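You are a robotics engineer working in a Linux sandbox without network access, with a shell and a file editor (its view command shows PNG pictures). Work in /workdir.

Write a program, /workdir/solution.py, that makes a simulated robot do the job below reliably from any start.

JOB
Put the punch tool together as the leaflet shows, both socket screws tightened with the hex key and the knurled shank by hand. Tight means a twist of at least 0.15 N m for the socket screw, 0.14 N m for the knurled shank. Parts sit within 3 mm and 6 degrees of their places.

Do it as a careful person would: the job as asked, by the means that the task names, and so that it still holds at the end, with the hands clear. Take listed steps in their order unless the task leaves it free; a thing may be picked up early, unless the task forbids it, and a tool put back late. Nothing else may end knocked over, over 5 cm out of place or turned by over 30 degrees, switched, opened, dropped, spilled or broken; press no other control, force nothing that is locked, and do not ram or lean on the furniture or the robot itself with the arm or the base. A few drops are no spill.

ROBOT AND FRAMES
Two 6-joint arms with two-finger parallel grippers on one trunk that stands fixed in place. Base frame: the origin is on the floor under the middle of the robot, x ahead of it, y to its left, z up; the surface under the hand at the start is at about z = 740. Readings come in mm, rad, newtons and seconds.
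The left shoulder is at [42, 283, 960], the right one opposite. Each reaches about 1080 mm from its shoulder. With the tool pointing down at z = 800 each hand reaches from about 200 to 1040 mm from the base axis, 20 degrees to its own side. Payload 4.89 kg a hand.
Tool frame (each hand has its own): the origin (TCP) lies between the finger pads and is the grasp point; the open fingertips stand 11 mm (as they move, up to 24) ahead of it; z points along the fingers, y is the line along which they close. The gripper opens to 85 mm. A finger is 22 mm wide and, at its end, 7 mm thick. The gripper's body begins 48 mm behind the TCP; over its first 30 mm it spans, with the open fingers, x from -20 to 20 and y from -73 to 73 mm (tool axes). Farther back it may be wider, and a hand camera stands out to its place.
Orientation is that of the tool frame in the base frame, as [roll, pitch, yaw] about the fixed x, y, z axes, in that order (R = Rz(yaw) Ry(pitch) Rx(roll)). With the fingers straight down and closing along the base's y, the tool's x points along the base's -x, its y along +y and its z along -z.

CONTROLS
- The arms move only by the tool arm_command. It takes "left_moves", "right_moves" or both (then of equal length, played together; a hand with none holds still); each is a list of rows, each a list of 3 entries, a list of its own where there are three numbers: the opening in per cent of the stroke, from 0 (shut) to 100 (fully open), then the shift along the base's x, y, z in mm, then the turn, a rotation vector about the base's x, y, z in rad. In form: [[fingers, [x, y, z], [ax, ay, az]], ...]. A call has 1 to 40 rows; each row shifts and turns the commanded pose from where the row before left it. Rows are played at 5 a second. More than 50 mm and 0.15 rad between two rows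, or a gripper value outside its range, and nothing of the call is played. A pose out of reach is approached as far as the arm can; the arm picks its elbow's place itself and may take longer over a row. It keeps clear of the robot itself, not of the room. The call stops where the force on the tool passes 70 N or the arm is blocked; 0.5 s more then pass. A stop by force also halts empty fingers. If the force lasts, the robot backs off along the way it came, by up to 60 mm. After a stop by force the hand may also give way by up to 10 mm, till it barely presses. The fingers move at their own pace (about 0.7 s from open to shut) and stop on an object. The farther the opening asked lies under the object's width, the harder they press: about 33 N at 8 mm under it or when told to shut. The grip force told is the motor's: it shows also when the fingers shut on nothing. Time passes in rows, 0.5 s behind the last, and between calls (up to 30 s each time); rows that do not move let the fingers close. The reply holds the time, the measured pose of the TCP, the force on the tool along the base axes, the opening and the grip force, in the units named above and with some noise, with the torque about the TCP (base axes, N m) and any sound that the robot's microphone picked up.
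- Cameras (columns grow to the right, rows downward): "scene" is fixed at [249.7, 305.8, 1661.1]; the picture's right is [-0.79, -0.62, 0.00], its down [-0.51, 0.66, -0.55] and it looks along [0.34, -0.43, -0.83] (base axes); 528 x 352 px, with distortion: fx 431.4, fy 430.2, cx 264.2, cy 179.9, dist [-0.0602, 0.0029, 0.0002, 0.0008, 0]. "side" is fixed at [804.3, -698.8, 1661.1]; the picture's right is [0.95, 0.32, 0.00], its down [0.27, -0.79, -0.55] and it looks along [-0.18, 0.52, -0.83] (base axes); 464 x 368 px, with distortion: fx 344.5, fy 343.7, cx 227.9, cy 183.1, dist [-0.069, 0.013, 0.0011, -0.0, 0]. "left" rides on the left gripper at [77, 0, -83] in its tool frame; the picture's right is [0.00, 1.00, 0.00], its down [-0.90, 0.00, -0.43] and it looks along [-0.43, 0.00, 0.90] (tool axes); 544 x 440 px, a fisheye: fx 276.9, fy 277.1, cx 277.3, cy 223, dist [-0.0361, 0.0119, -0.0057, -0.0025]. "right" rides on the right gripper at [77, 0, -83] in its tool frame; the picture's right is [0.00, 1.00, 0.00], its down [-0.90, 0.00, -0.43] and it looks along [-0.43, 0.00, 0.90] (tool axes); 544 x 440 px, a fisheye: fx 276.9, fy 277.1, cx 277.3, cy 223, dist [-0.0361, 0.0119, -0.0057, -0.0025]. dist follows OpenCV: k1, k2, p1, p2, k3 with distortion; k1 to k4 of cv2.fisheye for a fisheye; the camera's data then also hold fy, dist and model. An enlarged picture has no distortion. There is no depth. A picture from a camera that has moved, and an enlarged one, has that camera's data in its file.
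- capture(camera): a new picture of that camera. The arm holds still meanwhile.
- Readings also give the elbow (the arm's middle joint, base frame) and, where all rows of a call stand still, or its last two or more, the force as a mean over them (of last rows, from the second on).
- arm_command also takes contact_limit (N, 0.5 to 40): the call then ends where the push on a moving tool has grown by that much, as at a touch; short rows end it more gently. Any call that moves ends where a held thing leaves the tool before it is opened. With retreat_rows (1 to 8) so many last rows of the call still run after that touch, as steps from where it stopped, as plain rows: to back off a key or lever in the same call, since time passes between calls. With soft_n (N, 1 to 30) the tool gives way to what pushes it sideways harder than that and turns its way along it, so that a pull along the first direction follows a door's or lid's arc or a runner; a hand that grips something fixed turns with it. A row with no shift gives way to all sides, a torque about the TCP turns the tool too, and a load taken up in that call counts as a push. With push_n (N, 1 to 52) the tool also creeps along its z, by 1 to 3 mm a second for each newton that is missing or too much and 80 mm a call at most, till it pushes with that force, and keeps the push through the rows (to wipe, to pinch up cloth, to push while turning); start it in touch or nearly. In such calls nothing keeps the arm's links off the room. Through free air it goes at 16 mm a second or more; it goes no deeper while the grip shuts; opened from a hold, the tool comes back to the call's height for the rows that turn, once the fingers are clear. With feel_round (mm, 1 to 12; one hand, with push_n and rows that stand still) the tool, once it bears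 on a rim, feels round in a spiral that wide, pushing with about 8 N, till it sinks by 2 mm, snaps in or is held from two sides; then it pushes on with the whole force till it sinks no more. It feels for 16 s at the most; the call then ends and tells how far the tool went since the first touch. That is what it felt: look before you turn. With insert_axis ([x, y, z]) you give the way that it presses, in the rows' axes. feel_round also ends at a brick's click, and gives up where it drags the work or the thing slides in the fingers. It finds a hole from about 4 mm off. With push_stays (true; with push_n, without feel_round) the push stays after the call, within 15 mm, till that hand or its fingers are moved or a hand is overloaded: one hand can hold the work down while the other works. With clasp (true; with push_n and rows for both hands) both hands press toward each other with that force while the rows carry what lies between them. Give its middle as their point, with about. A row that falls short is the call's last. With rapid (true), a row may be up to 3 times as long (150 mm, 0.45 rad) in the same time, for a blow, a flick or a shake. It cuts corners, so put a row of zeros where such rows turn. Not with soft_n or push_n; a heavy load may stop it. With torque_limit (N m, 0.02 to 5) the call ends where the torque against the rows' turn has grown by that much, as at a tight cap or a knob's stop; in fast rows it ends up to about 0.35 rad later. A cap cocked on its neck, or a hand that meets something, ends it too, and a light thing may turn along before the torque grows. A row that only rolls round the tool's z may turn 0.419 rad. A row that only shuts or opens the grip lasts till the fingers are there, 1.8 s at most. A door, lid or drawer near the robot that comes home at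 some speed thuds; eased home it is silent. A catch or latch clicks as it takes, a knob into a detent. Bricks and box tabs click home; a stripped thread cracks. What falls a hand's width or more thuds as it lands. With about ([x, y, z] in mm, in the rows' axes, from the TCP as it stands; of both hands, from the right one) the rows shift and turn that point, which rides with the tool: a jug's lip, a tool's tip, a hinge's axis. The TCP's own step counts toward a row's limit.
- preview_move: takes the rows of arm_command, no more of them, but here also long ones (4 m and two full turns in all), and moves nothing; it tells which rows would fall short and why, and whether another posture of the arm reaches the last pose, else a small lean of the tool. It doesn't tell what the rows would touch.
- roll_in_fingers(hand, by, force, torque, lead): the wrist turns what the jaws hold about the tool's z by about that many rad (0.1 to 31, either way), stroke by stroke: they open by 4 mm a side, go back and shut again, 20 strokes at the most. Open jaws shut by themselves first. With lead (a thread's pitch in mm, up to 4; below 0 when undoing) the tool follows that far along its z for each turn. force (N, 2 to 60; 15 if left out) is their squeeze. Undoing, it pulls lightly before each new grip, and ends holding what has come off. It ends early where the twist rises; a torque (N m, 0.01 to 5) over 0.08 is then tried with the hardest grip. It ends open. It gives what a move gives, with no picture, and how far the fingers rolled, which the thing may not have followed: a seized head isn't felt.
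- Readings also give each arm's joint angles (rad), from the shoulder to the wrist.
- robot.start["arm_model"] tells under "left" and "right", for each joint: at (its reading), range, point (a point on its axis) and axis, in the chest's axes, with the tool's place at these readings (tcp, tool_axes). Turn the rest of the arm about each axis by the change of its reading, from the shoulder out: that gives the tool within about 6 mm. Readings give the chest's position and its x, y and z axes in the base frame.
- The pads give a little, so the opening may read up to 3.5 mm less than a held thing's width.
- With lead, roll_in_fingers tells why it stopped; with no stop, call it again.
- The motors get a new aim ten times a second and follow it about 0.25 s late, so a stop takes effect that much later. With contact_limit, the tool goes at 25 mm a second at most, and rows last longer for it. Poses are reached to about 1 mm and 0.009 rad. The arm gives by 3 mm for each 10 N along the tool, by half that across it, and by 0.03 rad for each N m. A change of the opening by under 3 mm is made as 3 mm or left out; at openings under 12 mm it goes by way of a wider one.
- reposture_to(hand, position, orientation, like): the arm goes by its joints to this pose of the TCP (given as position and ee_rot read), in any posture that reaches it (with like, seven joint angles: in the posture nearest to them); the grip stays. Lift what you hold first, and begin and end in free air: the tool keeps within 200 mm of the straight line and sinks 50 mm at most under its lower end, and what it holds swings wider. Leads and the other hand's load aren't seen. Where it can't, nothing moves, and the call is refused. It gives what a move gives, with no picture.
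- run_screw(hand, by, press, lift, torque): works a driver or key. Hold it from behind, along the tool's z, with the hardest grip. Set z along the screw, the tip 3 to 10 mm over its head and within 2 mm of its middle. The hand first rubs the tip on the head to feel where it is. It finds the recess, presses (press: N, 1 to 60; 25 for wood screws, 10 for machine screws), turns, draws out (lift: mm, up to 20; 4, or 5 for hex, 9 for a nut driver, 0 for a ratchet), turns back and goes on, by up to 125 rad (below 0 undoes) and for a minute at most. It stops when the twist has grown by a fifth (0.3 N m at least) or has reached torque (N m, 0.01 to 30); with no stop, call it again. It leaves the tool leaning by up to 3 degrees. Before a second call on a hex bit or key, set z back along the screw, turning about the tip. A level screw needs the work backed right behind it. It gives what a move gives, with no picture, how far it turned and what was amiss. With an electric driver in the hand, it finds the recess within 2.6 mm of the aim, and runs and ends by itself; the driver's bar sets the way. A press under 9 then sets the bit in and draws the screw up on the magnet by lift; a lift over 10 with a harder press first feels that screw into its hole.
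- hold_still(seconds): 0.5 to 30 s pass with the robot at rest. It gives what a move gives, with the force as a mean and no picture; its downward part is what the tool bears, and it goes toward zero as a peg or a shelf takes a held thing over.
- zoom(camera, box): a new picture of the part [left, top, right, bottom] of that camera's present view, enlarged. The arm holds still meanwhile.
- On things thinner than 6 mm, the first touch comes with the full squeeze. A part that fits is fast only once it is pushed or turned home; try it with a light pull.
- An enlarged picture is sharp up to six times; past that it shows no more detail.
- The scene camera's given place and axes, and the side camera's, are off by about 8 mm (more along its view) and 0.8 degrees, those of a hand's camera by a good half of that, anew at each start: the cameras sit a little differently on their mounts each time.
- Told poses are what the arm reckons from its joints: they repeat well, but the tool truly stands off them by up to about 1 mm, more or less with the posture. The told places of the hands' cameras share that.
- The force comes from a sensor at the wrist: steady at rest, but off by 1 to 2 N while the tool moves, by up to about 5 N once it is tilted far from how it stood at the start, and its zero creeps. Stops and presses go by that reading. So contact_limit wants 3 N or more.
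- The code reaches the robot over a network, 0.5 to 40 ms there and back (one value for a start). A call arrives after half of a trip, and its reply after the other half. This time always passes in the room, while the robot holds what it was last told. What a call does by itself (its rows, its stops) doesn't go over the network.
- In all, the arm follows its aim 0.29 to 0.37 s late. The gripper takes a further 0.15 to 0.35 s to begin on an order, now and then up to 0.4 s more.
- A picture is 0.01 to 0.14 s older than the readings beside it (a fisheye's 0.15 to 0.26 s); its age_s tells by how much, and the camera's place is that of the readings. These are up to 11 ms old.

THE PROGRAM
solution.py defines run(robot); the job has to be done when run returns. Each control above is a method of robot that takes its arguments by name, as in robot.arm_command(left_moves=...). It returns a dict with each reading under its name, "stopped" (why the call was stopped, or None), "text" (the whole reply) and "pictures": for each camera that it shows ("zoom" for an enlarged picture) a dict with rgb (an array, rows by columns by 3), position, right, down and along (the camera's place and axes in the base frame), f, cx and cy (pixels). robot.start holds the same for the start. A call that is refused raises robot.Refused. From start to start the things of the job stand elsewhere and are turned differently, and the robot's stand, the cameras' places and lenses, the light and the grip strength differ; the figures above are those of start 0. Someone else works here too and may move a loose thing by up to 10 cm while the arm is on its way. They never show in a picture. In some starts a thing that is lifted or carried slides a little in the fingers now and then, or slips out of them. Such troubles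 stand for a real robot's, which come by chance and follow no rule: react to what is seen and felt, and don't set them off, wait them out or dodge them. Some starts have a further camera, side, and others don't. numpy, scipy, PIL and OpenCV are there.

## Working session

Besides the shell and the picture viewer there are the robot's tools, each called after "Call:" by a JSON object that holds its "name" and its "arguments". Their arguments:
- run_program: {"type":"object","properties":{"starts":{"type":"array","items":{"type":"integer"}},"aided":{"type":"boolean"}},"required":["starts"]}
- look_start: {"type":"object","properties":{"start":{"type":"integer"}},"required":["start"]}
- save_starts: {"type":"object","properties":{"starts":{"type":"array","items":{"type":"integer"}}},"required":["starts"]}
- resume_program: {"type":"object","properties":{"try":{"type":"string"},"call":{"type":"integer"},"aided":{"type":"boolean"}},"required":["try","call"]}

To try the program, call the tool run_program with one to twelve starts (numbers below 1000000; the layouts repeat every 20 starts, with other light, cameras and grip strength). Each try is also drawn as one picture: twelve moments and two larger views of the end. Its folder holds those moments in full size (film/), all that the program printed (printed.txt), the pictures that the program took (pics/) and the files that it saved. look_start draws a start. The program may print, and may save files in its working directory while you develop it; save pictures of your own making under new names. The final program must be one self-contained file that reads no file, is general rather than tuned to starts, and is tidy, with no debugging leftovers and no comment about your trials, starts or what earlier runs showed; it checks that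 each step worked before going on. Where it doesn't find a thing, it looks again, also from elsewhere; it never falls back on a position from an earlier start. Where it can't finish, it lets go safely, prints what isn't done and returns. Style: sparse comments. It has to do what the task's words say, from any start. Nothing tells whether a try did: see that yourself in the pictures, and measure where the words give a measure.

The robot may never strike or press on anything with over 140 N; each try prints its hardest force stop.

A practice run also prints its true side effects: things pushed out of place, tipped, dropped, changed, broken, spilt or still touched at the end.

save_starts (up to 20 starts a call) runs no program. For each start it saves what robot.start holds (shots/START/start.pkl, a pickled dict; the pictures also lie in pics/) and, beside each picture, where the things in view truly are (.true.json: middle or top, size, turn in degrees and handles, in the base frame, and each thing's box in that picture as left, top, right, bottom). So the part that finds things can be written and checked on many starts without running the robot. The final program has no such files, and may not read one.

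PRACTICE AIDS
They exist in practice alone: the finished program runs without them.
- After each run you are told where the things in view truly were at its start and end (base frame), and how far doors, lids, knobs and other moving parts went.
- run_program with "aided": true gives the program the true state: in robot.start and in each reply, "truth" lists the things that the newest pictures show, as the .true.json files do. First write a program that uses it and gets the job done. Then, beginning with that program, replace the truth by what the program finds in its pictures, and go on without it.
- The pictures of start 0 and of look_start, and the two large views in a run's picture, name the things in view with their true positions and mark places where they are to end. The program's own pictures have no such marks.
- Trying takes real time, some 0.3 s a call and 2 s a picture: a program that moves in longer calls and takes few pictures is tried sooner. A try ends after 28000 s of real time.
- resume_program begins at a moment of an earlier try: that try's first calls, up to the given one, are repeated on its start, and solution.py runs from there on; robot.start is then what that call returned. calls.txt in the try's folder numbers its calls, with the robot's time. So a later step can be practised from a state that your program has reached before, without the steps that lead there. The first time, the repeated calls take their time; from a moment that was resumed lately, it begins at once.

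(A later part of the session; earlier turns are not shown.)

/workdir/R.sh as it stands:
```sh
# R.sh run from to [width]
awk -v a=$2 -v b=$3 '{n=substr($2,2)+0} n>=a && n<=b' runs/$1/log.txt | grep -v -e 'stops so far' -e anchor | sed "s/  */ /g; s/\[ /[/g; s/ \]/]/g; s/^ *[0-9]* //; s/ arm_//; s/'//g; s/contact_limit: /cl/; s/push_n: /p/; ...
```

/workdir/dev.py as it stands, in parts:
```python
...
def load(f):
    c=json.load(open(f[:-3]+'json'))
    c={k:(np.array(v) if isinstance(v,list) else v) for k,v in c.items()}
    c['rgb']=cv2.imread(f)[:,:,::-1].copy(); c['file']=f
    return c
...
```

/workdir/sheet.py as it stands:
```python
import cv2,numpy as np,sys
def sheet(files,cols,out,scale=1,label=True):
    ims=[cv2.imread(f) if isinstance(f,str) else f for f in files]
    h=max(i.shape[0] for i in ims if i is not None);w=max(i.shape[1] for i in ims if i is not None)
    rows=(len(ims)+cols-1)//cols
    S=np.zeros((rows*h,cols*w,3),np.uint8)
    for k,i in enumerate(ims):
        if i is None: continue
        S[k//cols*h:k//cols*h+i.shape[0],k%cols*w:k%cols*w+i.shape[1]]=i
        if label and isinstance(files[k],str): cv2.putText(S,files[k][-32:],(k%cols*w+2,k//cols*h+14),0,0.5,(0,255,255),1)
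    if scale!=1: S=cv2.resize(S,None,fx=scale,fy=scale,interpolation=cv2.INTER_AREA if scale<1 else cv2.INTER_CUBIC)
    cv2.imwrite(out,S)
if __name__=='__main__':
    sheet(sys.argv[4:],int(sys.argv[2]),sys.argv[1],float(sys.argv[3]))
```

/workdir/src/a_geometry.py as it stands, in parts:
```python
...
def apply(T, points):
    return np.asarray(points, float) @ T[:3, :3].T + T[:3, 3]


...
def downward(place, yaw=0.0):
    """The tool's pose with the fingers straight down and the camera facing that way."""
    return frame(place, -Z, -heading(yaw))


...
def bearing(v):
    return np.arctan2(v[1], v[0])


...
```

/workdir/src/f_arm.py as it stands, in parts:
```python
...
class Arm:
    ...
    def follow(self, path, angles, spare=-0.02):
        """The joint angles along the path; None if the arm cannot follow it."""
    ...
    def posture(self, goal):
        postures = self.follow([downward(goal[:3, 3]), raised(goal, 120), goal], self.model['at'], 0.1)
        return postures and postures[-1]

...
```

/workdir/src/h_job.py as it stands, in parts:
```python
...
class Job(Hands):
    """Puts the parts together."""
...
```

Call:
{"name": "run_program", "arguments": {"starts": [60,61,62,64,65,67,68,69,70,79]}}

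```text
start 60: the program ran to its end; ended at 1400 s after 642 calls; force stops 0; side effects: none; picture: runs/022_start60/film.png
truly, at the start (base frame, mm): stripper plate middle [845.0, 180.0, 749.0], turned 64.0 degrees; punch bar middle [701.0, -429.0, 766.0], turned -87.0 degrees; head plate middle [762.0, -430.0, 769.0], turned -90.0 degrees; guide pillar middle [715.0, 190.0, 809.0], turned -90.0 degrees; dowel pin middle [665.0, 190.0, 773.0], turned -90.0 degrees; die button middle [461.0, -83.0, 752.0], turned 170.0 degrees; die spring middle [400.0, -408.0, 760.0], turned 86.0 degrees; guide bush middle [758.0, -243.0, 752.0], turned -33.0 degrees; round punch middle [750.0, -9.0, 765.0], turned -62.0 degrees; guide pillar middle [715.0, 140.0, 809.0], turned -90.0 degrees; dowel pin middle [665.0, 140.0, 773.0], turned -90.0 degrees; die button middle [586.0, -328.0, 752.0], turned -8.0 degrees; die spring middle [733.0, -176.0, 760.0], turned -19.0 degrees; guide bush middle [512.0, -476.0, 752.0], turned 11.0 degrees; round punch middle [714.0, -75.0, 765.0], turned 80.0 degrees; socket screw middle [672.0, -8.0, 752.0], turned -69.0 degrees
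truly, at the end (base frame, mm): stripper plate middle [612.0, -150.0, 777.0], turned -90.0 degrees; punch bar middle [598.0, -150.0, 819.0], turned -90.0 degrees; head plate middle [600.0, -146.0, 835.0], turned -170.0 degrees; guide pillar middle [599.0, -232.0, 800.0], turned 164.0 degrees; dowel pin middle [627.0, -198.0, 773.0], turned -120.0 degrees; die button middle [600.0, -102.0, 766.0], turned 139.0 degrees; die spring middle [599.0, -233.0, 788.0], turned 132.0 degrees; guide bush middle [599.0, -68.0, 821.0], turned -4.0 degrees; round punch middle [599.0, -102.0, 808.0], turned -121.0 degrees; guide pillar middle [599.0, -68.0, 800.0], turned -121.0 degrees; dowel pin middle [628.0, -102.0, 773.0], turned -122.0 degrees; die button middle [600.0, -199.0, 766.0], turned 20.0 degrees; die spring middle [600.0, -68.0, 788.0], turned 53.0 degrees; guide bush middle [598.0, -232.0, 821.0], turned 41.0 degrees; round punch middle [598.0, -198.0, 808.0], turned 20.0 degrees; socket screw middle [628.0, -132.0, 777.0], turned -13.0 degrees
Trying again: the right arm finds no way to [ 599. -150.  884.].
Trying again: the right arm finds no way to [ 599. -150.  884.].
Trying again: the right arm finds no way to [ 599. -150.  884.].
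Trying again: the right arm finds no way to [ 599. -150.  884.].
Trying again: the right arm finds no way to [ 599. -150.  884.].
Trying again: the right arm finds no way to [ 599. -150.  884.].
Trying again: the right arm finds no way to [ 599. -150.  884.].
Stopped: the right arm finds no way to [ 599. -150.  884.]. Not done: head plate, knurled shank.
While clearing away: the right arm finds no way to [ 430. -450. 1020.].

start 61: the program ran to its end; ended at 1188 s after 544 calls; force stops 0; side effects: none; picture: runs/022_start61/film.png
truly, at the start (base frame, mm): stripper plate middle [462.0, 169.0, 749.0], turned 39.0 degrees; punch bar middle [707.0, -332.0, 766.0], turned -89.0 degrees; head plate middle [762.0, -330.0, 769.0], turned -90.0 degrees; guide pillar middle [715.0, 290.0, 809.0], turned -90.0 degrees; dowel pin middle [665.0, 290.0, 773.0], turned -90.0 degrees; die button middle [629.0, -358.0, 752.0], turned 168.0 degrees; die spring middle [513.0, -3.0, 760.0], turned 127.0 degrees; guide bush middle [727.0, -484.0, 752.0], turned -55.0 degrees; round punch middle [779.0, 180.0, 765.0], turned 102.0 degrees; guide pillar middle [715.0, 240.0, 809.0], turned -90.0 degrees; dowel pin middle [665.0, 240.0, 773.0], turned -90.0 degrees; die button middle [750.0, -133.0, 752.0], turned -142.0 degrees; die spring middle [575.0, -215.0, 760.0], turned -53.0 degrees; guide bush middle [476.0, -264.0, 752.0], turned 63.0 degrees; round punch middle [733.0, 23.0, 765.0], turned 10.0 degrees; socket screw middle [665.0, 190.0, 771.0], turned -90.0 degrees
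truly, at the end (base frame, mm): stripper plate middle [614.0, -50.0, 777.0], turned -90.0 degrees; punch bar middle [544.0, -53.0, 779.0], turned -166.0 degrees; head plate middle [762.0, -330.0, 769.0], turned -90.0 degrees; guide pillar middle [601.0, -132.0, 800.0], turned 165.0 degrees; dowel pin middle [628.0, -2.0, 773.0], turned -120.0 degrees; die button middle [601.0, -98.0, 766.0], turned -170.0 degrees; die spring middle [601.0, 32.0, 788.0], turned 96.0 degrees; guide bush middle [601.0, 32.0, 821.0], turned -24.0 degrees; round punch middle [779.0, 180.0, 765.0], turned 102.0 degrees; guide pillar middle [600.0, 32.0, 800.0], turned -122.0 degrees; dowel pin middle [629.0, -98.0, 773.0], turned -121.0 degrees; die button middle [601.0, -2.0, 766.0], turned -111.0 degrees; die spring middle [601.0, -132.0, 788.0], turned -51.0 degrees; guide bush middle [602.0, -132.0, 821.0], turned 92.0 degrees; round punch middle [733.0, 23.0, 765.0], turned 10.0 degrees; socket screw middle [628.0, -68.0, 777.0], turned -140.0 degrees
Trying again: the socket screw slipped out of the fingers.
Trying again: the right arm finds no way to [599. -51. 857.].
Trying again: the right arm finds no way to [599. -51. 857.].
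Trying again: the right arm finds no way to [599. -51. 857.].
Trying again: the right arm finds no way to [599. -51. 857.].
Trying again: the right arm finds no way to [599. -51. 857.].
Trying again: the right arm finds no way to [599. -51. 857.].
Trying again: the right arm finds no way to [599. -51. 857.].
Stopped: the right arm finds no way to [599. -51. 857.]. Not done: punch bar, round punch, round punch, head plate, knurled shank.
While clearing away: the right arm finds no way to [ 430. -450. 1020.].

start 62: the program ran to its end; ended at 2581 s after 1229 calls; force stops 0; side effects: none; picture: runs/022_start62/film.png
truly, at the start (base frame, mm): stripper plate middle [441.0, 2.0, 749.0], turned 149.0 degrees; punch bar middle [698.0, -430.0, 766.0], turned -90.0 degrees; head plate middle [753.0, -431.0, 769.0], turned -87.0 degrees; guide pillar middle [715.0, 190.0, 809.0], turned -90.0 degrees; dowel pin middle [665.0, 190.0, 773.0], turned -90.0 degrees; die button middle [595.0, -312.0, 752.0], turned 54.0 degrees; die spring middle [754.0, -145.0, 760.0], turned -45.0 degrees; guide bush middle [435.0, -414.0, 752.0], turned -83.0 degrees; round punch middle [798.0, 58.0, 765.0], turned 42.0 degrees; guide pillar middle [715.0, 140.0, 809.0], turned -90.0 degrees; dowel pin middle [665.0, 140.0, 773.0], turned -90.0 degrees; die button middle [561.0, -433.0, 752.0], turned 85.0 degrees; die spring middle [702.0, -197.0, 760.0], turned -47.0 degrees; guide bush middle [465.0, -178.0, 752.0], turned 18.0 degrees; round punch middle [798.0, -46.0, 765.0], turned 146.0 degrees; socket screw middle [670.0, 7.0, 757.0], turned -125.0 degrees
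truly, at the end (base frame, mm): stripper plate middle [613.0, -151.0, 777.0], turned -90.0 degrees; punch bar middle [598.0, -150.0, 819.0], turned -90.0 degrees; head plate middle [753.0, -431.0, 769.0], turned -87.0 degrees; guide pillar middle [599.0, -232.0, 800.0], turned 173.0 degrees; dowel pin middle [628.0, -198.0, 773.0], turned -124.0 degrees; die button middle [601.0, -198.0, 766.0], turned 83.0 degrees; die spring middle [600.0, -68.0, 788.0], turned -15.0 degrees; guide bush middle [598.0, -231.0, 821.0], turned -53.0 degrees; round punch middle [798.0, 58.0, 765.0], turned 42.0 degrees; guide pillar middle [600.0, -68.0, 800.0], turned -123.0 degrees; dowel pin middle [628.0, -102.0, 773.0], turned -122.0 degrees; die button middle [600.0, -102.0, 766.0], turned 116.0 degrees; die spring middle [600.0, -232.0, 788.0], turned 11.0 degrees; guide bush middle [599.0, -68.0, 821.0], turned 48.0 degrees; round punch middle [598.0, -198.0, 812.0], turned 100.0 degrees; socket screw middle [628.0, -132.0, 777.0], turned 27.0 degrees
Trying again: the socket screw does not go in.
Trying again: the round punch slipped out of the fingers.
Stopped: the round punch does not sit in its place. Not done: round punch, round punch, head plate, knurled shank.

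start 64: the program ran to its end; ended at 793 s after 349 calls; force stops 0; side effects: none; picture: runs/022_start64/film.png
truly, at the start (base frame, mm): stripper plate middle [449.0, 129.0, 749.0], turned -83.0 degrees; punch bar middle [648.0, -280.0, 766.0], turned -90.0 degrees; head plate middle [712.0, -280.0, 769.0], turned -90.0 degrees; guide pillar middle [665.0, 340.0, 809.0], turned -90.0 degrees; dowel pin middle [615.0, 340.0, 773.0], turned -90.0 degrees; die button middle [750.0, 88.0, 752.0], turned 140.0 degrees; die spring middle [739.0, -39.0, 760.0], turned -138.0 degrees; guide bush middle [390.0, -304.0, 752.0], turned -163.0 degrees; round punch middle [774.0, 225.0, 765.0], turned 125.0 degrees; guide pillar middle [665.0, 290.0, 809.0], turned -90.0 degrees; dowel pin middle [615.0, 290.0, 773.0], turned -90.0 degrees; die button middle [381.0, 23.0, 752.0], turned -28.0 degrees; die spring middle [564.0, -313.0, 760.0], turned -130.0 degrees; guide bush middle [680.0, -105.0, 752.0], turned 150.0 degrees; round punch middle [764.0, 130.0, 765.0], turned 42.0 degrees; socket screw middle [744.0, 211.0, 745.0], turned -2.0 degrees
truly, at the end (base frame, mm): stripper plate middle [563.0, 0.0, 777.0], turned -90.0 degrees; punch bar middle [648.0, -280.0, 766.0], turned -90.0 degrees; head plate middle [712.0, -280.0, 769.0], turned -90.0 degrees; guide pillar middle [665.0, 340.0, 809.0], turned -90.0 degrees; dowel pin middle [578.0, 48.0, 773.0], turned -120.0 degrees; die button middle [551.0, 47.0, 766.0], turned 65.0 degrees; die spring middle [739.0, -39.0, 760.0], turned -138.0 degrees; guide bush middle [390.0, -304.0, 752.0], turned -163.0 degrees; round punch middle [774.0, 225.0, 765.0], turned 125.0 degrees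; guide pillar middle [665.0, 290.0, 809.0], turned -90.0 degrees; dowel pin middle [578.0, -48.0, 773.0], turned -120.0 degrees; die button middle [550.0, -49.0, 766.0], turned 9.0 degrees; die spring middle [564.0, -313.0, 760.0], turned -130.0 degrees; guide bush middle [680.0, -105.0, 752.0], turned 150.0 degrees; round punch middle [764.0, 130.0, 765.0], turned 42.0 degrees; socket screw middle [578.0, 18.0, 777.0], turned 3.0 degrees
Trying again: the left arm finds no way to [518. 388. 944.].
Trying again: the left arm finds no way to [518. 388. 944.].
Trying again: the left arm finds no way to [518. 388. 944.].
Trying again: the left arm finds no way to [518. 388. 944.].
Trying again: the left arm finds no way to [518. 388. 944.].
Trying again: the left arm finds no way to [518. 388. 944.].
Trying again: the left arm finds no way to [518. 388. 944.].
Trying again: the left arm finds no way to [518. 388. 944.].
Trying again: the left arm finds no way to [518. 388. 944.].
Trying again: the left arm finds no way to [518. 388. 944.].
Trying again: the left arm finds no way to [518. 388. 944.].
Trying again: the left arm finds no way to [518. 388. 944.].
Trying again: the left arm finds no way to [518. 388. 944.].
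Trying again: the left arm finds no way to [518. 388. 944.].
Trying again: the left arm finds no way to [518. 388. 944.].
Trying again: the left arm finds no way to [518. 388. 944.].
Stopped: the left arm finds no way to [518. 388. 944.]. Not done: socket screw, guide pillar, guide pillar, die spring, die spring, guide bush, guide bush, punch bar, round punch, round punch, head plate, knurled shank.
While clearing away: the left arm finds no way to [518. 388. 944.].
While clearing away: the left arm finds no way to [ 430.  450. 1020.].

start 65: the program ran to its end; ended at 820 s after 366 calls; force stops 0; side effects: none; picture: runs/022_start65/film.png
truly, at the start (base frame, mm): stripper plate middle [303.0, 5.0, 749.0], turned -127.0 degrees; punch bar middle [648.0, -430.0, 766.0], turned -90.0 degrees; head plate middle [712.0, -430.0, 769.0], turned -90.0 degrees; guide pillar middle [665.0, 190.0, 809.0], turned -90.0 degrees; dowel pin middle [615.0, 190.0, 773.0], turned -90.0 degrees; die button middle [643.0, -133.0, 752.0], turned 94.0 degrees; die spring middle [483.0, 3.0, 760.0], turned 115.0 degrees; guide bush middle [334.0, -208.0, 752.0], turned -161.0 degrees; round punch middle [706.0, 56.0, 765.0], turned -80.0 degrees; guide pillar middle [665.0, 140.0, 809.0], turned -90.0 degrees; dowel pin middle [615.0, 140.0, 773.0], turned -90.0 degrees; die button middle [715.0, -215.0, 752.0], turned -168.0 degrees; die spring middle [401.0, -159.0, 760.0], turned 173.0 degrees; guide bush middle [492.0, -374.0, 752.0], turned -87.0 degrees; round punch middle [702.0, 26.0, 765.0], turned -105.0 degrees; socket screw middle [615.0, 90.0, 771.0], turned -90.0 degrees
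truly, at the end (base frame, mm): stripper plate middle [563.0, -151.0, 777.0], turned -90.0 degrees; punch bar middle [648.0, -430.0, 766.0], turned -90.0 degrees; head plate middle [712.0, -430.0, 769.0], turned -90.0 degrees; guide pillar middle [665.0, 190.0, 809.0], turned -90.0 degrees; dowel pin middle [578.0, -199.0, 774.0], turned -123.0 degrees; die button middle [550.0, -199.0, 766.0], turned 124.0 degrees; die spring middle [483.0, 3.0, 760.0], turned 115.0 degrees; guide bush middle [334.0, -208.0, 752.0], turned -161.0 degrees; round punch middle [706.0, 56.0, 765.0], turned -80.0 degrees; guide pillar middle [665.0, 140.0, 809.0], turned -90.0 degrees; dowel pin middle [578.0, -103.0, 773.0], turned -121.0 degrees; die button middle [550.0, -102.0, 766.0], turned -129.0 degrees; die spring middle [401.0, -159.0, 760.0], turned 173.0 degrees; guide bush middle [492.0, -374.0, 752.0], turned -87.0 degrees; round punch middle [702.0, 26.0, 765.0], turned -105.0 degrees; socket screw middle [578.0, -168.0, 777.0], turned -147.0 degrees
Trying again: the left arm finds no way to [519. 241. 938.].
Trying again: the left arm finds no way to [519. 241. 938.].
Trying again: the left arm finds no way to [519. 241. 938.].
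Trying again: the left arm finds no way to [519. 241. 938.].
Trying again: the left arm finds no way to [519. 241. 938.].
Trying again: the left arm finds no way to [519. 241. 938.].
Trying again: the left arm finds no way to [519. 241. 938.].
Trying again: the left arm finds no way to [519. 241. 938.].
Trying again: the left arm finds no way to [519. 241. 938.].
Trying again: the left arm finds no way to [519. 241. 938.].
Trying again: the left arm finds no way to [519. 241. 938.].
Trying again: the left arm finds no way to [519. 241. 938.].
Trying again: the left arm finds no way to [519. 241. 938.].
Trying again: the left arm finds no way to [519. 241. 938.].
Trying again: the left arm finds no way to [519. 241. 938.].
Trying again: the left arm finds no way to [519. 241. 938.].
Stopped: the left arm finds no way to [519. 241. 938.]. Not done: socket screw, guide pillar, guide pillar, die spring, die spring, guide bush, guide bush, punch bar, round punch, round punch, head plate, knurled shank.
While clearing away: the left arm finds no way to [519. 241. 938.].
While clearing away: the left arm finds no way to [ 430.  450. 1020.].

start 67: the program ran to its end; ended at 670 s after 310 calls; force stops 0; side effects: none; picture: runs/022_start67/film.png
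truly, at the start (base frame, mm): stripper plate middle [458.0, 190.0, 749.0], turned 162.0 degrees; punch bar middle [708.0, -333.0, 766.0], turned -89.0 degrees; head plate middle [762.0, -330.0, 769.0], turned -90.0 degrees; guide pillar middle [715.0, 290.0, 809.0], turned -90.0 degrees; dowel pin middle [665.0, 290.0, 773.0], turned -90.0 degrees; die button middle [435.0, -244.0, 752.0], turned 62.0 degrees; die spring middle [786.0, -128.0, 760.0], turned 32.0 degrees; guide bush middle [908.0, -326.0, 752.0], turned 8.0 degrees; round punch middle [788.0, 208.0, 765.0], turned 161.0 degrees; guide pillar middle [715.0, 240.0, 809.0], turned -90.0 degrees; dowel pin middle [665.0, 240.0, 773.0], turned -90.0 degrees; die button middle [693.0, -461.0, 752.0], turned 157.0 degrees; die spring middle [739.0, -469.0, 760.0], turned 52.0 degrees; guide bush middle [507.0, -398.0, 752.0], turned -2.0 degrees; round punch middle [809.0, 170.0, 765.0], turned 67.0 degrees; socket screw middle [623.0, 212.0, 745.0], turned 177.0 degrees
truly, at the end (base frame, mm): stripper plate middle [613.0, -50.0, 777.0], turned -90.0 degrees; punch bar middle [708.0, -333.0, 766.0], turned -89.0 degrees; head plate middle [762.0, -330.0, 769.0], turned -90.0 degrees; guide pillar middle [715.0, 290.0, 809.0], turned -90.0 degrees; dowel pin middle [628.0, -2.0, 773.0], turned -119.0 degrees; die button middle [600.0, -98.0, 766.0], turned 98.0 degrees; die spring middle [786.0, -128.0, 760.0], turned 32.0 degrees; guide bush middle [908.0, -326.0, 752.0], turned 8.0 degrees; round punch middle [788.0, 208.0, 765.0], turned 161.0 degrees; guide pillar middle [715.0, 240.0, 809.0], turned -90.0 degrees; dowel pin middle [628.0, -98.0, 773.0], turned -118.0 degrees; die button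 middle [600.0, -2.0, 766.0], turned 143.0 degrees; die spring middle [739.0, -469.0, 760.0], turned 52.0 degrees; guide bush middle [507.0, -398.0, 752.0], turned -2.0 degrees; round punch middle [809.0, 170.0, 765.0], turned 67.0 degrees; socket screw middle [628.0, -68.0, 779.0], turned 177.0 degrees
Trying again: the left arm finds no way to [565. 340. 935.].
Trying again: the left arm finds no way to [565. 340. 935.].
Trying again: the left arm finds no way to [565. 340. 935.].
Trying again: the left arm finds no way to [565. 340. 935.].
Trying again: the left arm finds no way to [565. 340. 935.].
Trying again: the left arm finds no way to [565. 340. 935.].
Trying again: the left arm finds no way to [565. 340. 935.].
Trying again: the left arm finds no way to [565. 340. 935.].
Trying again: the left arm finds no way to [565. 340. 935.].
Trying again: the left arm finds no way to [565. 340. 935.].
Trying again: the left arm finds no way to [565. 340. 935.].
Trying again: the left arm finds no way to [565. 340. 935.].
Trying again: the left arm finds no way to [565. 340. 935.].
Trying again: the left arm finds no way to [565. 340. 935.].
Trying again: the left arm finds no way to [565. 340. 935.].
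Trying again: the left arm finds no way to [565. 340. 935.].
Stopped: the left arm finds no way to [565. 340. 935.]. Not done: socket screw, guide pillar, guide pillar, die spring, die spring, guide bush, guide bush, punch bar, round punch, round punch, head plate, knurled shank.
While clearing away: the left arm finds no way to [565. 340. 935.].
While clearing away: the left arm finds no way to [ 430.  450. 1020.].

start 68: the program ran to its end; ended at 908 s after 432 calls; force stops 0; side effects: none; picture: runs/022_start68/film.png
truly, at the start (base frame, mm): stripper plate middle [681.0, -90.0, 749.0], turned -107.0 degrees; punch bar middle [648.0, -280.0, 766.0], turned -90.0 degrees; head plate middle [699.0, -280.0, 769.0], turned -92.0 degrees; guide pillar middle [665.0, 340.0, 809.0], turned -90.0 degrees; dowel pin middle [615.0, 340.0, 773.0], turned -90.0 degrees; die button middle [715.0, 14.0, 752.0], turned 136.0 degrees; die spring middle [472.0, -350.0, 760.0], turned 94.0 degrees; guide bush middle [397.0, 3.0, 752.0], turned -176.0 degrees; round punch middle [760.0, 266.0, 765.0], turned 138.0 degrees; guide pillar middle [665.0, 290.0, 809.0], turned -90.0 degrees; dowel pin middle [615.0, 290.0, 773.0], turned -90.0 degrees; die button middle [545.0, 145.0, 752.0], turned 158.0 degrees; die spring middle [561.0, -291.0, 760.0], turned -92.0 degrees; guide bush middle [783.0, -262.0, 752.0], turned 51.0 degrees; round punch middle [748.0, 220.0, 765.0], turned -74.0 degrees; socket screw middle [705.0, 267.0, 745.0], turned 115.0 degrees
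truly, at the end (base frame, mm): stripper plate middle [563.0, -1.0, 777.0], turned -90.0 degrees; punch bar middle [648.0, -280.0, 766.0], turned -90.0 degrees; head plate middle [699.0, -280.0, 769.0], turned -92.0 degrees; guide pillar middle [665.0, 340.0, 809.0], turned -90.0 degrees; dowel pin middle [578.0, 47.0, 773.0], turned -120.0 degrees; die button middle [551.0, 48.0, 766.0], turned 167.0 degrees; die spring middle [472.0, -350.0, 760.0], turned 94.0 degrees; guide bush middle [397.0, 3.0, 752.0], turned -176.0 degrees; round punch middle [760.0, 266.0, 765.0], turned 138.0 degrees; guide pillar middle [665.0, 290.0, 809.0], turned -90.0 degrees; dowel pin middle [578.0, -49.0, 773.0], turned -121.0 degrees; die button middle [550.0, -48.0, 766.0], turned 128.0 degrees; die spring middle [561.0, -291.0, 760.0], turned -92.0 degrees; guide bush middle [783.0, -262.0, 752.0], turned 51.0 degrees; round punch middle [748.0, 220.0, 765.0], turned -74.0 degrees; socket screw middle [525.0, 555.0, 745.0], turned -158.0 degrees
Stopped: the socket screw does not sit in its place. Not done: socket screw, guide pillar, guide pillar, die spring, die spring, guide bush, guide bush, punch bar, round punch, round punch, head plate, knurled shank.

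start 69: the program ran to its end; ended at 625 s after 300 calls; force stops 0; side effects: none; picture: runs/022_start69/film.png
truly, at the start (base frame, mm): stripper plate middle [446.0, 93.0, 749.0], turned -164.0 degrees; punch bar middle [698.0, -380.0, 766.0], turned -90.0 degrees; head plate middle [752.0, -382.0, 769.0], turned -86.0 degrees; guide pillar middle [715.0, 240.0, 809.0], turned -90.0 degrees; dowel pin middle [665.0, 240.0, 773.0], turned -90.0 degrees; die button middle [745.0, -153.0, 752.0], turned 127.0 degrees; die spring middle [563.0, -335.0, 760.0], turned 144.0 degrees; guide bush middle [534.0, -264.0, 752.0], turned -158.0 degrees; round punch middle [756.0, 161.0, 765.0], turned 114.0 degrees; guide pillar middle [715.0, 190.0, 809.0], turned -90.0 degrees; dowel pin middle [665.0, 190.0, 773.0], turned -90.0 degrees; die button middle [774.0, -34.0, 752.0], turned -95.0 degrees; die spring middle [818.0, -178.0, 760.0], turned 134.0 degrees; guide bush middle [483.0, -482.0, 752.0], turned 16.0 degrees; round punch middle [795.0, 8.0, 765.0], turned 143.0 degrees; socket screw middle [665.0, 140.0, 771.0], turned -90.0 degrees
truly, at the end (base frame, mm): stripper plate middle [613.0, -101.0, 777.0], turned -90.0 degrees; punch bar middle [698.0, -380.0, 766.0], turned -90.0 degrees; head plate middle [752.0, -382.0, 769.0], turned -86.0 degrees; guide pillar middle [715.0, 240.0, 809.0], turned -90.0 degrees; dowel pin middle [628.0, -149.0, 773.0], turned -121.0 degrees; die button middle [600.0, -149.0, 766.0], turned 157.0 degrees; die spring middle [563.0, -335.0, 760.0], turned 144.0 degrees; guide bush middle [523.0, -293.0, 752.0], turned 164.0 degrees; round punch middle [756.0, 161.0, 765.0], turned 114.0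 degrees; guide pillar middle [715.0, 190.0, 809.0], turned -90.0 degrees; dowel pin middle [628.0, -53.0, 773.0], turned -120.0 degrees; die button middle [600.0, -53.0, 766.0], turned 174.0 degrees; die spring middle [818.0, -178.0, 760.0], turned 134.0 degrees; guide bush middle [483.0, -482.0, 752.0], turned 16.0 degrees; round punch middle [795.0, 8.0, 765.0], turned 143.0 degrees; socket screw middle [628.0, -119.0, 780.0], turned 174.0 degrees
Trying again: the left arm finds no way to [569. 292. 938.].
Trying again: the left arm finds no way to [569. 292. 938.].
Trying again: the left arm finds no way to [569. 292. 938.].
Trying again: the left arm finds no way to [569. 292. 938.].
Trying again: the left arm finds no way to [569. 292. 938.].
Trying again: the left arm finds no way to [569. 292. 938.].
Trying again: the left arm finds no way to [569. 292. 938.].
Trying again: the left arm finds no way to [569. 292. 938.].
Trying again: the left arm finds no way to [569. 292. 938.].
Trying again: the left arm finds no way to [569. 292. 938.].
Trying again: the left arm finds no way to [569. 292. 938.].
Trying again: the left arm finds no way to [569. 292. 938.].
Trying again: the left arm finds no way to [569. 292. 938.].
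Trying again: the left arm finds no way to [569. 292. 938.].
Trying again: the left arm finds no way to [569. 292. 938.].
Trying again: the left arm finds no way to [569. 292. 938.].
Stopped: the left arm finds no way to [569. 292. 938.]. Not done: socket screw, guide pillar, guide pillar, die spring, die spring, guide bush, guide bush, punch bar, round punch, round punch, head plate, knurled shank.
While clearing away: the left arm finds no way to [569. 292. 938.].
While clearing away: the left arm finds no way to [ 430.  450. 1020.].

start 70: the program ran to its end; ended at 752 s after 340 calls; force stops 0; side effects: none; picture: runs/022_start70/film.png
truly, at the start (base frame, mm): stripper plate middle [665.0, 360.0, 749.0], turned 133.0 degrees; punch bar middle [648.0, -380.0, 766.0], turned -90.0 degrees; head plate middle [712.0, -380.0, 769.0], turned -90.0 degrees; guide pillar middle [665.0, 240.0, 809.0], turned -90.0 degrees; dowel pin middle [615.0, 240.0, 773.0], turned -90.0 degrees; die button middle [663.0, -155.0, 752.0], turned -58.0 degrees; die spring middle [759.0, -166.0, 760.0], turned -47.0 degrees; guide bush middle [532.0, -311.0, 752.0], turned 107.0 degrees; round punch middle [702.0, 136.0, 765.0], turned 92.0 degrees; guide pillar middle [665.0, 190.0, 809.0], turned -90.0 degrees; dowel pin middle [615.0, 190.0, 773.0], turned -90.0 degrees; die button middle [576.0, -246.0, 752.0], turned 29.0 degrees; die spring middle [644.0, -76.0, 760.0], turned 80.0 degrees; guide bush middle [680.0, -217.0, 752.0], turned 56.0 degrees; round punch middle [716.0, -11.0, 765.0], turned 131.0 degrees; socket screw middle [615.0, 140.0, 771.0], turned -90.0 degrees
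truly, at the end (base frame, mm): stripper plate middle [563.0, -100.0, 777.0], turned -89.0 degrees; punch bar middle [648.0, -380.0, 766.0], turned -90.0 degrees; head plate middle [712.0, -380.0, 769.0], turned -90.0 degrees; guide pillar middle [665.0, 240.0, 809.0], turned -90.0 degrees; dowel pin middle [578.0, -148.0, 773.0], turned -119.0 degrees; die button middle [550.0, -52.0, 766.0], turned -36.0 degrees; die spring middle [759.0, -166.0, 760.0], turned -47.0 degrees; guide bush middle [532.0, -311.0, 752.0], turned 107.0 degrees; round punch middle [702.0, 136.0, 765.0], turned 92.0 degrees; guide pillar middle [665.0, 190.0, 809.0], turned -90.0 degrees; dowel pin middle [578.0, -52.0, 773.0], turned -119.0 degrees; die button middle [550.0, -148.0, 766.0], turned 51.0 degrees; die spring middle [644.0, -76.0, 760.0], turned 80.0 degrees; guide bush middle [680.0, -217.0, 752.0], turned 56.0 degrees; round punch middle [716.0, -11.0, 765.0], turned 131.0 degrees; socket screw middle [578.0, -118.0, 777.0], turned -148.0 degrees
Trying again: the stripper plate slipped out of the fingers.
Trying again: the left arm finds no way to [523. 288. 935.].
Trying again: the left arm finds no way to [523. 288. 935.].
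Trying again: the left arm finds no way to [523. 288. 935.].
Trying again: the left arm finds no way to [523. 288. 935.].
Trying again: the left arm finds no way to [523. 288. 935.].
Trying again: the left arm finds no way to [523. 288. 935.].
Trying again: the left arm finds no way to [523. 288. 935.].
Trying again: the left arm finds no way to [523. 288. 935.].
Trying again: the left arm finds no way to [523. 288. 935.].
Trying again: the left arm finds no way to [523. 288. 935.].
Trying again: the left arm finds no way to [523. 288. 935.].
Trying again: the left arm finds no way to [523. 288. 935.].
Trying again: the left arm finds no way to [523. 288. 935.].
Trying again: the left arm finds no way to [523. 288. 935.].
Trying again: the left arm finds no way to [523. 288. 935.].
Stopped: the left arm finds no way to [523. 288. 935.]. Not done: socket screw, guide pillar, guide pillar, die spring, die spring, guide bush, guide bush, punch bar, round punch, round punch, head plate, knurled shank.
While clearing away: the left arm finds no way to [523. 288. 935.].
While clearing away: the left arm finds no way to [ 430.  450. 1020.].

start 79: the program ran to its end; ended at 964 s after 466 calls; force stops 0; side effects: none; picture: runs/022_start79/film.png
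truly, at the start (base frame, mm): stripper plate middle [480.0, 41.0, 749.0], turned 115.0 degrees; punch bar middle [698.0, -330.0, 766.0], turned -90.0 degrees; head plate middle [762.0, -330.0, 769.0], turned -90.0 degrees; guide pillar middle [715.0, 290.0, 809.0], turned -90.0 degrees; dowel pin middle [665.0, 290.0, 773.0], turned -90.0 degrees; die button middle [697.0, -34.0, 752.0], turned 141.0 degrees; die spring middle [602.0, 139.0, 760.0], turned -8.0 degrees; guide bush middle [696.0, -476.0, 752.0], turned 161.0 degrees; round punch middle [784.0, 174.0, 765.0], turned -47.0 degrees; guide pillar middle [715.0, 240.0, 809.0], turned -90.0 degrees; dowel pin middle [665.0, 240.0, 773.0], turned -90.0 degrees; die button middle [622.0, -254.0, 752.0], turned 130.0 degrees; die spring middle [579.0, -347.0, 760.0], turned 117.0 degrees; guide bush middle [770.0, -128.0, 752.0], turned -83.0 degrees; round punch middle [697.0, 66.0, 746.0], turned 16.0 degrees; socket screw middle [632.0, 198.0, 745.0], turned 165.0 degrees
truly, at the end (base frame, mm): stripper plate middle [613.0, -50.0, 777.0], turned -90.0 degrees; punch bar middle [698.0, -330.0, 766.0], turned -90.0 degrees; head plate middle [762.0, -330.0, 769.0], turned -90.0 degrees; guide pillar middle [715.0, 290.0, 809.0], turned -90.0 degrees; dowel pin middle [628.0, -2.0, 773.0], turned -121.0 degrees; die button middle [600.0, -2.0, 766.0], turned 170.0 degrees; die spring middle [602.0, 139.0, 760.0], turned -8.0 degrees; guide bush middle [696.0, -476.0, 752.0], turned 161.0 degrees; round punch middle [784.0, 174.0, 765.0], turned -47.0 degrees; guide pillar middle [715.0, 240.0, 809.0], turned -90.0 degrees; dowel pin middle [628.0, -98.0, 773.0], turned -119.0 degrees; die button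 middle [601.0, -99.0, 766.0], turned 160.0 degrees; die spring middle [579.0, -347.0, 760.0], turned 117.0 degrees; guide bush middle [770.0, -128.0, 752.0], turned -83.0 degrees; round punch middle [697.0, 66.0, 746.0], turned 16.0 degrees; socket screw middle [628.0, -68.0, 778.0], turned 117.0 degrees
Trying again: the socket screw does not go in.
Trying again: the left arm finds no way to [573. 349. 936.].
Trying again: the left arm finds no way to [573. 349. 936.].
Trying again: the left arm finds no way to [573. 349. 936.].
Trying again: the left arm finds no way to [573. 349. 936.].
Trying again: the left arm finds no way to [573. 349. 936.].
Trying again: the left arm finds no way to [573. 349. 936.].
Trying again: the left arm finds no way to [573. 349. 936.].
Trying again: the left arm finds no way to [573. 349. 936.].
Trying again: the left arm finds no way to [573. 349. 936.].
Trying again: the left arm finds no way to [573. 349. 936.].
Trying again: the left arm finds no way to [573. 349. 936.].
Trying again: the left arm finds no way to [573. 349. 936.].
Trying again: the left arm finds no way to [573. 349. 936.].
Trying again: the left arm finds no way to [573. 349. 936.].
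Trying again: the left arm finds no way to [573. 349. 936.].
Stopped: the left arm finds no way to [573. 349. 936.]. Not done: socket screw, guide pillar, guide pillar, die spring, die spring, guide bush, guide bush, punch bar, round punch, round punch, head plate, knurled shank.
While clearing away: the left arm finds no way to [573. 349. 936.].
While clearing away: the left arm finds no way to [ 430.  450. 1020.].
```

```bash
cd /workdir && python3 - <<'EOF'
from dev import *
class R: start=pickle.load(open('shots/0/start.pkl','rb'))
j=Job(R);a=j.arms[0];p=np.array([628,-68,935.])
mid=-a.posture(downward(p))[6]*np.sign(a.model['axis'][6,2]);print('middle',mid,'bearing',bearing(p-apply(a.chest,a.model['point'][0])))
q=a.follow([downward(p,mid+k) for k in (0,-1.4,-2.75)],a.model['at'])[-1];print(q, a.follow([downward(p)],q))
EOF
python3 digest.py 022 | sed 's/>recover the [a-z]* arm finds no way[^;]*/NOWAY/g' | cut -c1-620; sh R.sh 022_start61 524 538 130 | grep -v search
```

```text
middle -0.5300358278394776 bearing -0.7099069334312786
[ 0.53  0.67  0.    1.21  1.87  1.57 -2.75] None
start60 exam0.52screw pick0.5screw gauge0.45head | #184 screw drag; #188 screw look_again0; #206 screw set_down; #240 screw set_down; #341 key 10str; #406 key 10str; #460 spring nopick s0.07; #460 spring look_again0; #626 head TEXT right hand out of reach, approached as far as the arm can: row 14 (row 14: ; #629 head TEXT right hand out of reach, approached as far as the arm can: row 1 (row 1: jo; #632 head TEXT right hand out of reach, approached as far as the arm can: row 1 (row 1: jo; #633 head TEXT right hand out of reach, approached as far as the arm can: row 1 (row 1: jo; #636 head NOWAY; t1399 FINAL cpu 13
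start61 exam0.55pillar pick0.49screw gauge0.47pin | #186 screw stopped in row 5 (left hand): the held thing left the tool; the commanded pose is now the ; #186 screw >recover the socket screw slipped out of the fingers; #188 screw fell_intoFalse; #188 screw look_again0; #218 screw drag; #222 screw look_again0; #321 key 8str; #397 key 8str; #528 bar TEXT right hand out of reach, approached as far as the arm can: row 15 (row 15: ; #531 bar TEXT right hand out of reach, approached as far as the arm can: row 1 (row 1: jo; #534 bar TEXT right hand out of reach, approached as far as the arm can: row 1 (row 1: jo; #535 
start62 exam0.4screw pick0.43screw gauge0.45screw | #190 screw set_down; #207 screw slid0.7/0.068/s0.55; #230 screw lower2:19.21>19.39; #240 screw lower3:19.39>19.60; #250 screw lower4:19.60>19.54; #260 screw lower5:19.54>19.55; #261 screw >recover the socket screw does not go in; #261 screw set_down; #270 screw exam0.17; #270 screw exam0.13; #270 screw look_again0; #295 screw lower6:19.55>6.63; #305 screw drag; #309 screw look_again0; #322 screw drag; #326 screw look_again0; #344 screw set_down; #436 key 8str; #490 key 8str; #650 punch stopped in row 4 (left hand): the held thing left the tool; the commanded pos
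start64 exam0.54screw pick0.44screw gauge0.39pin | #285 key 8str; #343 key NOWAY; t792 FINAL cpu 81
start65 exam0.56screw pick0.51screw gauge0.41pin | #210 screw TEXT the left forearm leant on something, up to 16 N; #212 screw TEXT the left forearm leant on something, up to 17 N; #213 screw TEXT the left forearm leant on something, up to 14 N; #216 screw slid3.0/0.081/s0.54; #293 key 8str; #360 key NOWAY; #363 key TEXT heard: thud; t820 FINAL cpu 85
start67 exam0.44screw pick0.39screw gauge0.47screw | #189 screw set_down; #203 screw set_down; #240 screw slid2.4/0.066/s0.48; #304 key NOWAY; t669 FINAL cpu 70
start68 exam0.5screw pick0.45screw gauge0.47pin | #159 button lower2:12.47>8.91; #196 screw set_down; #227 screw drag; #232 screw look_again0; #245 screw drag; #250 screw look_again0; #263 screw drag; #268 screw look_again0; #281 screw drag; #286 screw look_again0; #299 screw drag; #304 screw look_again0; #323 screw set_down; #337 screw set_down; #351 screw set_down; #366 screw set_down; #380 screw set_down; #394 screw set_down; #408 screw set_down; #422 screw set_down; t907 FINAL cpu 96
start69 exam0.55screw pick0.54screw gauge0.37pin | #198 screw drag; #202 screw look_again0; #294 key NOWAY; #297 key TEXT heard: thud; t625 FINAL cpu 72
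start70 exam0.56screw pick0.54screw gauge0.46pin | #170 stripper stopped in row 5 (left hand): the held thing left the tool; the commanded pose is now the ; #170 stripper >recover the stripper plate slipped out of the fingers; #172 stripper fell_intoFalse; #172 stripper look_again0; #303 key 8str; #334 key NOWAY; #337 key TEXT heard: thud; t751 FINAL cpu 79
start79 exam0.37screw pick0.4screw gauge0.38pin | #170 stripper nopick s0.19; #170 stripper look_again0; #206 screw drag; #210 screw look_again0; #228 screw set_down; #245 screw slid3.2/0.08/s0.53; #265 screw lower2:19.76>19.82; #275 screw lower3:19.82>19.58; #285 screw lower4:19.58>19.28; #295 screw lower5:19.28>19.95; #296 screw >recover the socket screw does not go in; #296 screw set_down; #307 screw exam0.15; #307 screw exam0.09; #307 screw look_again0; #332 screw lower6:19.95>4.63; #343 screw drag; #347 screw look_again0; #360 screw drag; #364 screw look_again0; #382 screw set_down; #460 key NOWAY; #463 key 
#524 . r 5 [705.2 -331.9 804.4] F [-0.1 -0.4 -4.] Tz 0.02 op 30.1 
#524 pick right <punch bar [705.7 -332.1 760.1] z[-0.01 0.002 1.]> [705.6 -332.1 779.4] z[0.01 -0.002 -1.] 30 14 = True
#524 plan_placing right ([599.2 -50.5 813.] z[0. 0. 1.], [599.2 -50.5 813.] z[0. 0. 1.]) 36 = [599.2 -50.6 832.8] z[-0. 0. -1.]
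#525 . r 30 [599.6 -51.1 886.7] F [-0.1 0.3 -4.3] Tz 0.03 op 30.1 
#527 gauge <punch bar [0.1 1.5 19.2] z[-0.002 -0.014 -1.]>
#528 . r 25 [597.9 -49.8 887.] F [0.2 -0.1 -4.3] Tz 0.04 op 30.1 
#528 TEXT right hand out of reach, approached as far as the arm can: row 15 (row 15: joint 6 at its end (1 is at the shoulder); sh
#530 gauge <punch bar [-1.8 0.2 19.] z[-0.007 0.004 -1.]>
#531 . r 11 [597.7 -48.5 886.5] F [0.3 -0.3 -4.7] Tz 0.03 op 30.1 
#531 TEXT right hand out of reach, approached as far as the arm can: row 1 (row 1: joint 6 at its end (1 is at the shoulder); shor
#533 gauge <punch bar [-1.8 0.3 19.] z[-0.005 0.022 -1.]>
#534 . r 11 [597.3 -47.9 887.1] F [0.1 -0.4 -4.3] Tz 0.03 op 30.1 
#534 TEXT right hand out of reach, approached as far as the arm can: row 1 (row 1: joint 6 at its end (1 is at the shoulder); shor
#535 . r 11 [596.8 -47.1 886.5] F [0.1 -0.3 -4.1] Tz 0.04 op 30.1 
#535 TEXT right hand out of reach, approached as far as the arm can: row 1 (row 1: joint 6 at its end (1 is at the shoulder); shor
#536 . r 15 {cl4} [596.8 -47.4 831.] F [-0.1 -0.2 -3.6] Tz 0.07 op 30.1 
#536 lower right [598.5 -48.7 831.9] z[0.022 -0.005 -1.] 0.00 = -0.93
#537 . r 1 [596.8 -47.4 831.] F [-0.1 -0.5 0.8] Tz 0.02 op 40.3 
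#538 . r 4 [596.9 -47.5 861.2] F [-0.5 -0.1 0.7] Tz 0.02 op 40.3 
#538 insert right [599.2 -50.5 813.] z[0. 0. 1.] 42 = -0.93
#538 !press the right arm finds no way to [599. -51. 857.]
#538 >recover the right arm finds no way to [599. -51. 857.]
#538 recover = None
#538 !fit the right arm finds no way to [599. -51. 857.]
#538 >park left
```

```bash
cd /workdir && sh R.sh 022_start61 185 187 120; sh R.sh 022_start62 649 651 120;sh R.sh 022_start70 169 170 120; echo; sh R.sh 022_start65 208 214 150 | grep -v -e search -e pick; echo; sh R.sh 022_start62 203 220 130| grep -v search; python3 sheet.py /tmp/s.png 1 0.8 $(ls runs/022_start62/o*gauge_socket* | sed -n 2p) $(ls runs/022_start79/o*gauge_socket* | sed -n 2p)
```

```text
#185 . l 1 [664.7 189.6 807.3] F [-2.7 0.4 11.4] Tz -0.04 op 12.2 
#186 . l 5 [664.1 189.6 831.3] F [0.3 0.1 0.] Tz -0.01 op 0.0 st 5 : the held thing left the tool; the commanded pose is
#186 !pick the socket screw slipped out of the fingers
#186 >recover the socket screw slipped out of the fingers
#187 . l 1 [664.1 189.6 831.3] F [0.2 -0.3 0.1] Tz -0.01 op 22.1 
#649 . l 5 [797.7 -46.7 832.2] F [0.9 0.4 -1.2] Tz 0.00 op 13.6 
#649 pick left <round punch [797.1 -47.4 740.7] z[0. 0.001 1.]> [797.1 -47.4 807.3] z[-0. -0.001 -1.] 14 14 = True
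#649 plan_placing left ([599. -199.4 783.] z[0. 0. 1.], [599. -199.4 783.] z[0. 0. 1.], [599. -199.4 783.] z[0. 0. 1.], 
#650 . l 18 [797.8 -46.5 935.9] F [0.4 0.4 -0.8] Tz 0.00 op 0.0 st 4 : the held thing left the tool; the commanded pose 
#650 !insert the round punch slipped out of the fingers
#650 >recover the round punch slipped out of the fingers
#651 . l 1 [797.7 -46.4 935.9] F [0.6 0.2 -1.1] Tz 0.01 op 24.1 
#169 . l 5 [665.3 357.9 787.] F [0.2 0.5 -6.2] Tz -0.04 op 54.0 
#169 pick left <stripper plate [665.2 358.7 739.2] z[-0.009 -0.002 1.]> [665. 358.6 762.] z[0.009 0.002 -1.] 54 14 = Tru
#169 plan_placing left ([562.5 -101.7 768.] z[0. 0. 1.]) 18 = [562.5 -100.2 791.1] z[-0. 0. -1.]
#170 . l 30 [665.7 358.1 931.] F [0.1 -0.1 -0.4] Tz -0.04 op 4.3 st 5 : the held thing left the tool; the commanded pose
#170 !insert the stripper plate slipped out of the fingers
#170 >recover the stripper plate slipped out of the fingers

#208 examine <socket screw [644.1 -75.3 742.6] z[-0.226 0.961 0.159]> 0.56
#208 plan_grasp left <socket screw [644.1 -75.3 742.6] z[-0.226 0.961 0.159]> = ([636.4 -42.3 769.] z[0.108 -0.459 -0.882], 13, 14)
#209 . l 12 [636.5 -41.8 821.2] F [-0.3 -0.5 1.] Tz -0.02 op 26.8 
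#210 . l 11 {cl5} [637.4 -42.6 770.6] F [-0.4 -0.5 0.9] Tz -0.01 op 26.8 
#210 TEXT the left forearm leant on something, up to 16 N
#212 . l 1 [637.3 -42.4 770.3] F [-0.3 -0.4 1.1] Tz -0.02 op 13.1 
#212 TEXT the left forearm leant on something, up to 17 N
#213 . l 5 [636.5 -42.4 793.3] F [-0.4 -0.8 -0.5] Tz -0.03 op 13.1 
#213 TEXT the left forearm leant on something, up to 14 N
#213 plan_placing left ([578.6 -131.7 767.5] z[0. 0. 1.], [578.6 -131.7 767.5] z[0. 0. 1.], [578.6 -131.7 767.5] z[0. 0. 1.], [578.6 -131.7 767.5] z[0
#214 . l 23 [598.4 -120.5 836.3] F [-0.3 -0.2 0.6] Tz -0.03 op 12.7 

#203 . l 1 [499.1 75.5 768.6] F [0.3 0.9 -2.1] Tz -0.09 op 12.8 
#204 . l 5 [499.4 75.6 793.3] F [0.4 0.9 -3.] Tz -0.08 op 12.8 
#204 pick left <socket screw [526.4 51. 742.5] z[-0.734 0.663 0.147]> [498.7 76. 767.8] z[0.451 -0.408 -0.794] 13 14 = True
#204 plan_placing left ([627.1 -169.4 767.5] z[0. 0. 1.], [627.1 -169.4 767.5] z[0. 0. 1.], [627.1 -169.4 767.5] z[0. 0. 1.], [627
#205 . l 20 [644.8 -159.7 839.] F [0.8 -0.1 0.6] Tz 0.04 op 12.8 
#207 gauge <socket screw [-12.4 0.5 42.] z[0.737 -0.033 -0.675]>
#208 . l 3 [646.3 -157.4 837.4] F [0.6 -0.5 0.1] Tz -0.01 op 12.8 
#210 gauge <socket screw [-13.6 1. 40.6] z[0.765 -0.057 -0.641]>
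#211 . l 3 [646.3 -157.2 835.7] F [1. -0.2 0.] Tz 0.01 op 12.8 
#213 gauge <socket screw [-13.6 1.4 40.8] z[0.77 -0.068 -0.634]>
#214 . l 3 [645.8 -157.1 826.7] F [0.8 -0.2 0.5] Tz 0.02 op 12.8 
#215 . l 4 {cl4} [645.9 -157.2 823.9] F [1.6 0. 1.9] Tz 0.00 op 12.8 st 3 : the force on the tool changed by as much as was asked;
#216 . l 4 {cl8} [646.1 -156.8 823.8] F [0.7 0. 1.6] Tz 0.00 op 12.8 st 3 : the force on the tool changed by as much as was asked;
#217 . l 6 {p8} [646.2 -156.8 823.7] F [0.1 0.5 7.2] Tz -0.03 op 12.8 
#218 . l 7 {p14} [646.3 -156. 823.3] F [2.6 0.7 13.3] Tz 0.02 op 12.8 
#219 . l 6 {p16} [646.4 -155.2 823.2] F [2.6 1.3 15.5] Tz 0.03 op 12.8 
#220 . l 1 [646.2 -155.4 823.4] F [1.6 1.1 3.1] Tz -0.03 op 12.8 
#220 lower left [646.3 -157. 803.9] z[-0.646 -0.425 -0.634] 9.00 = 19.21
```

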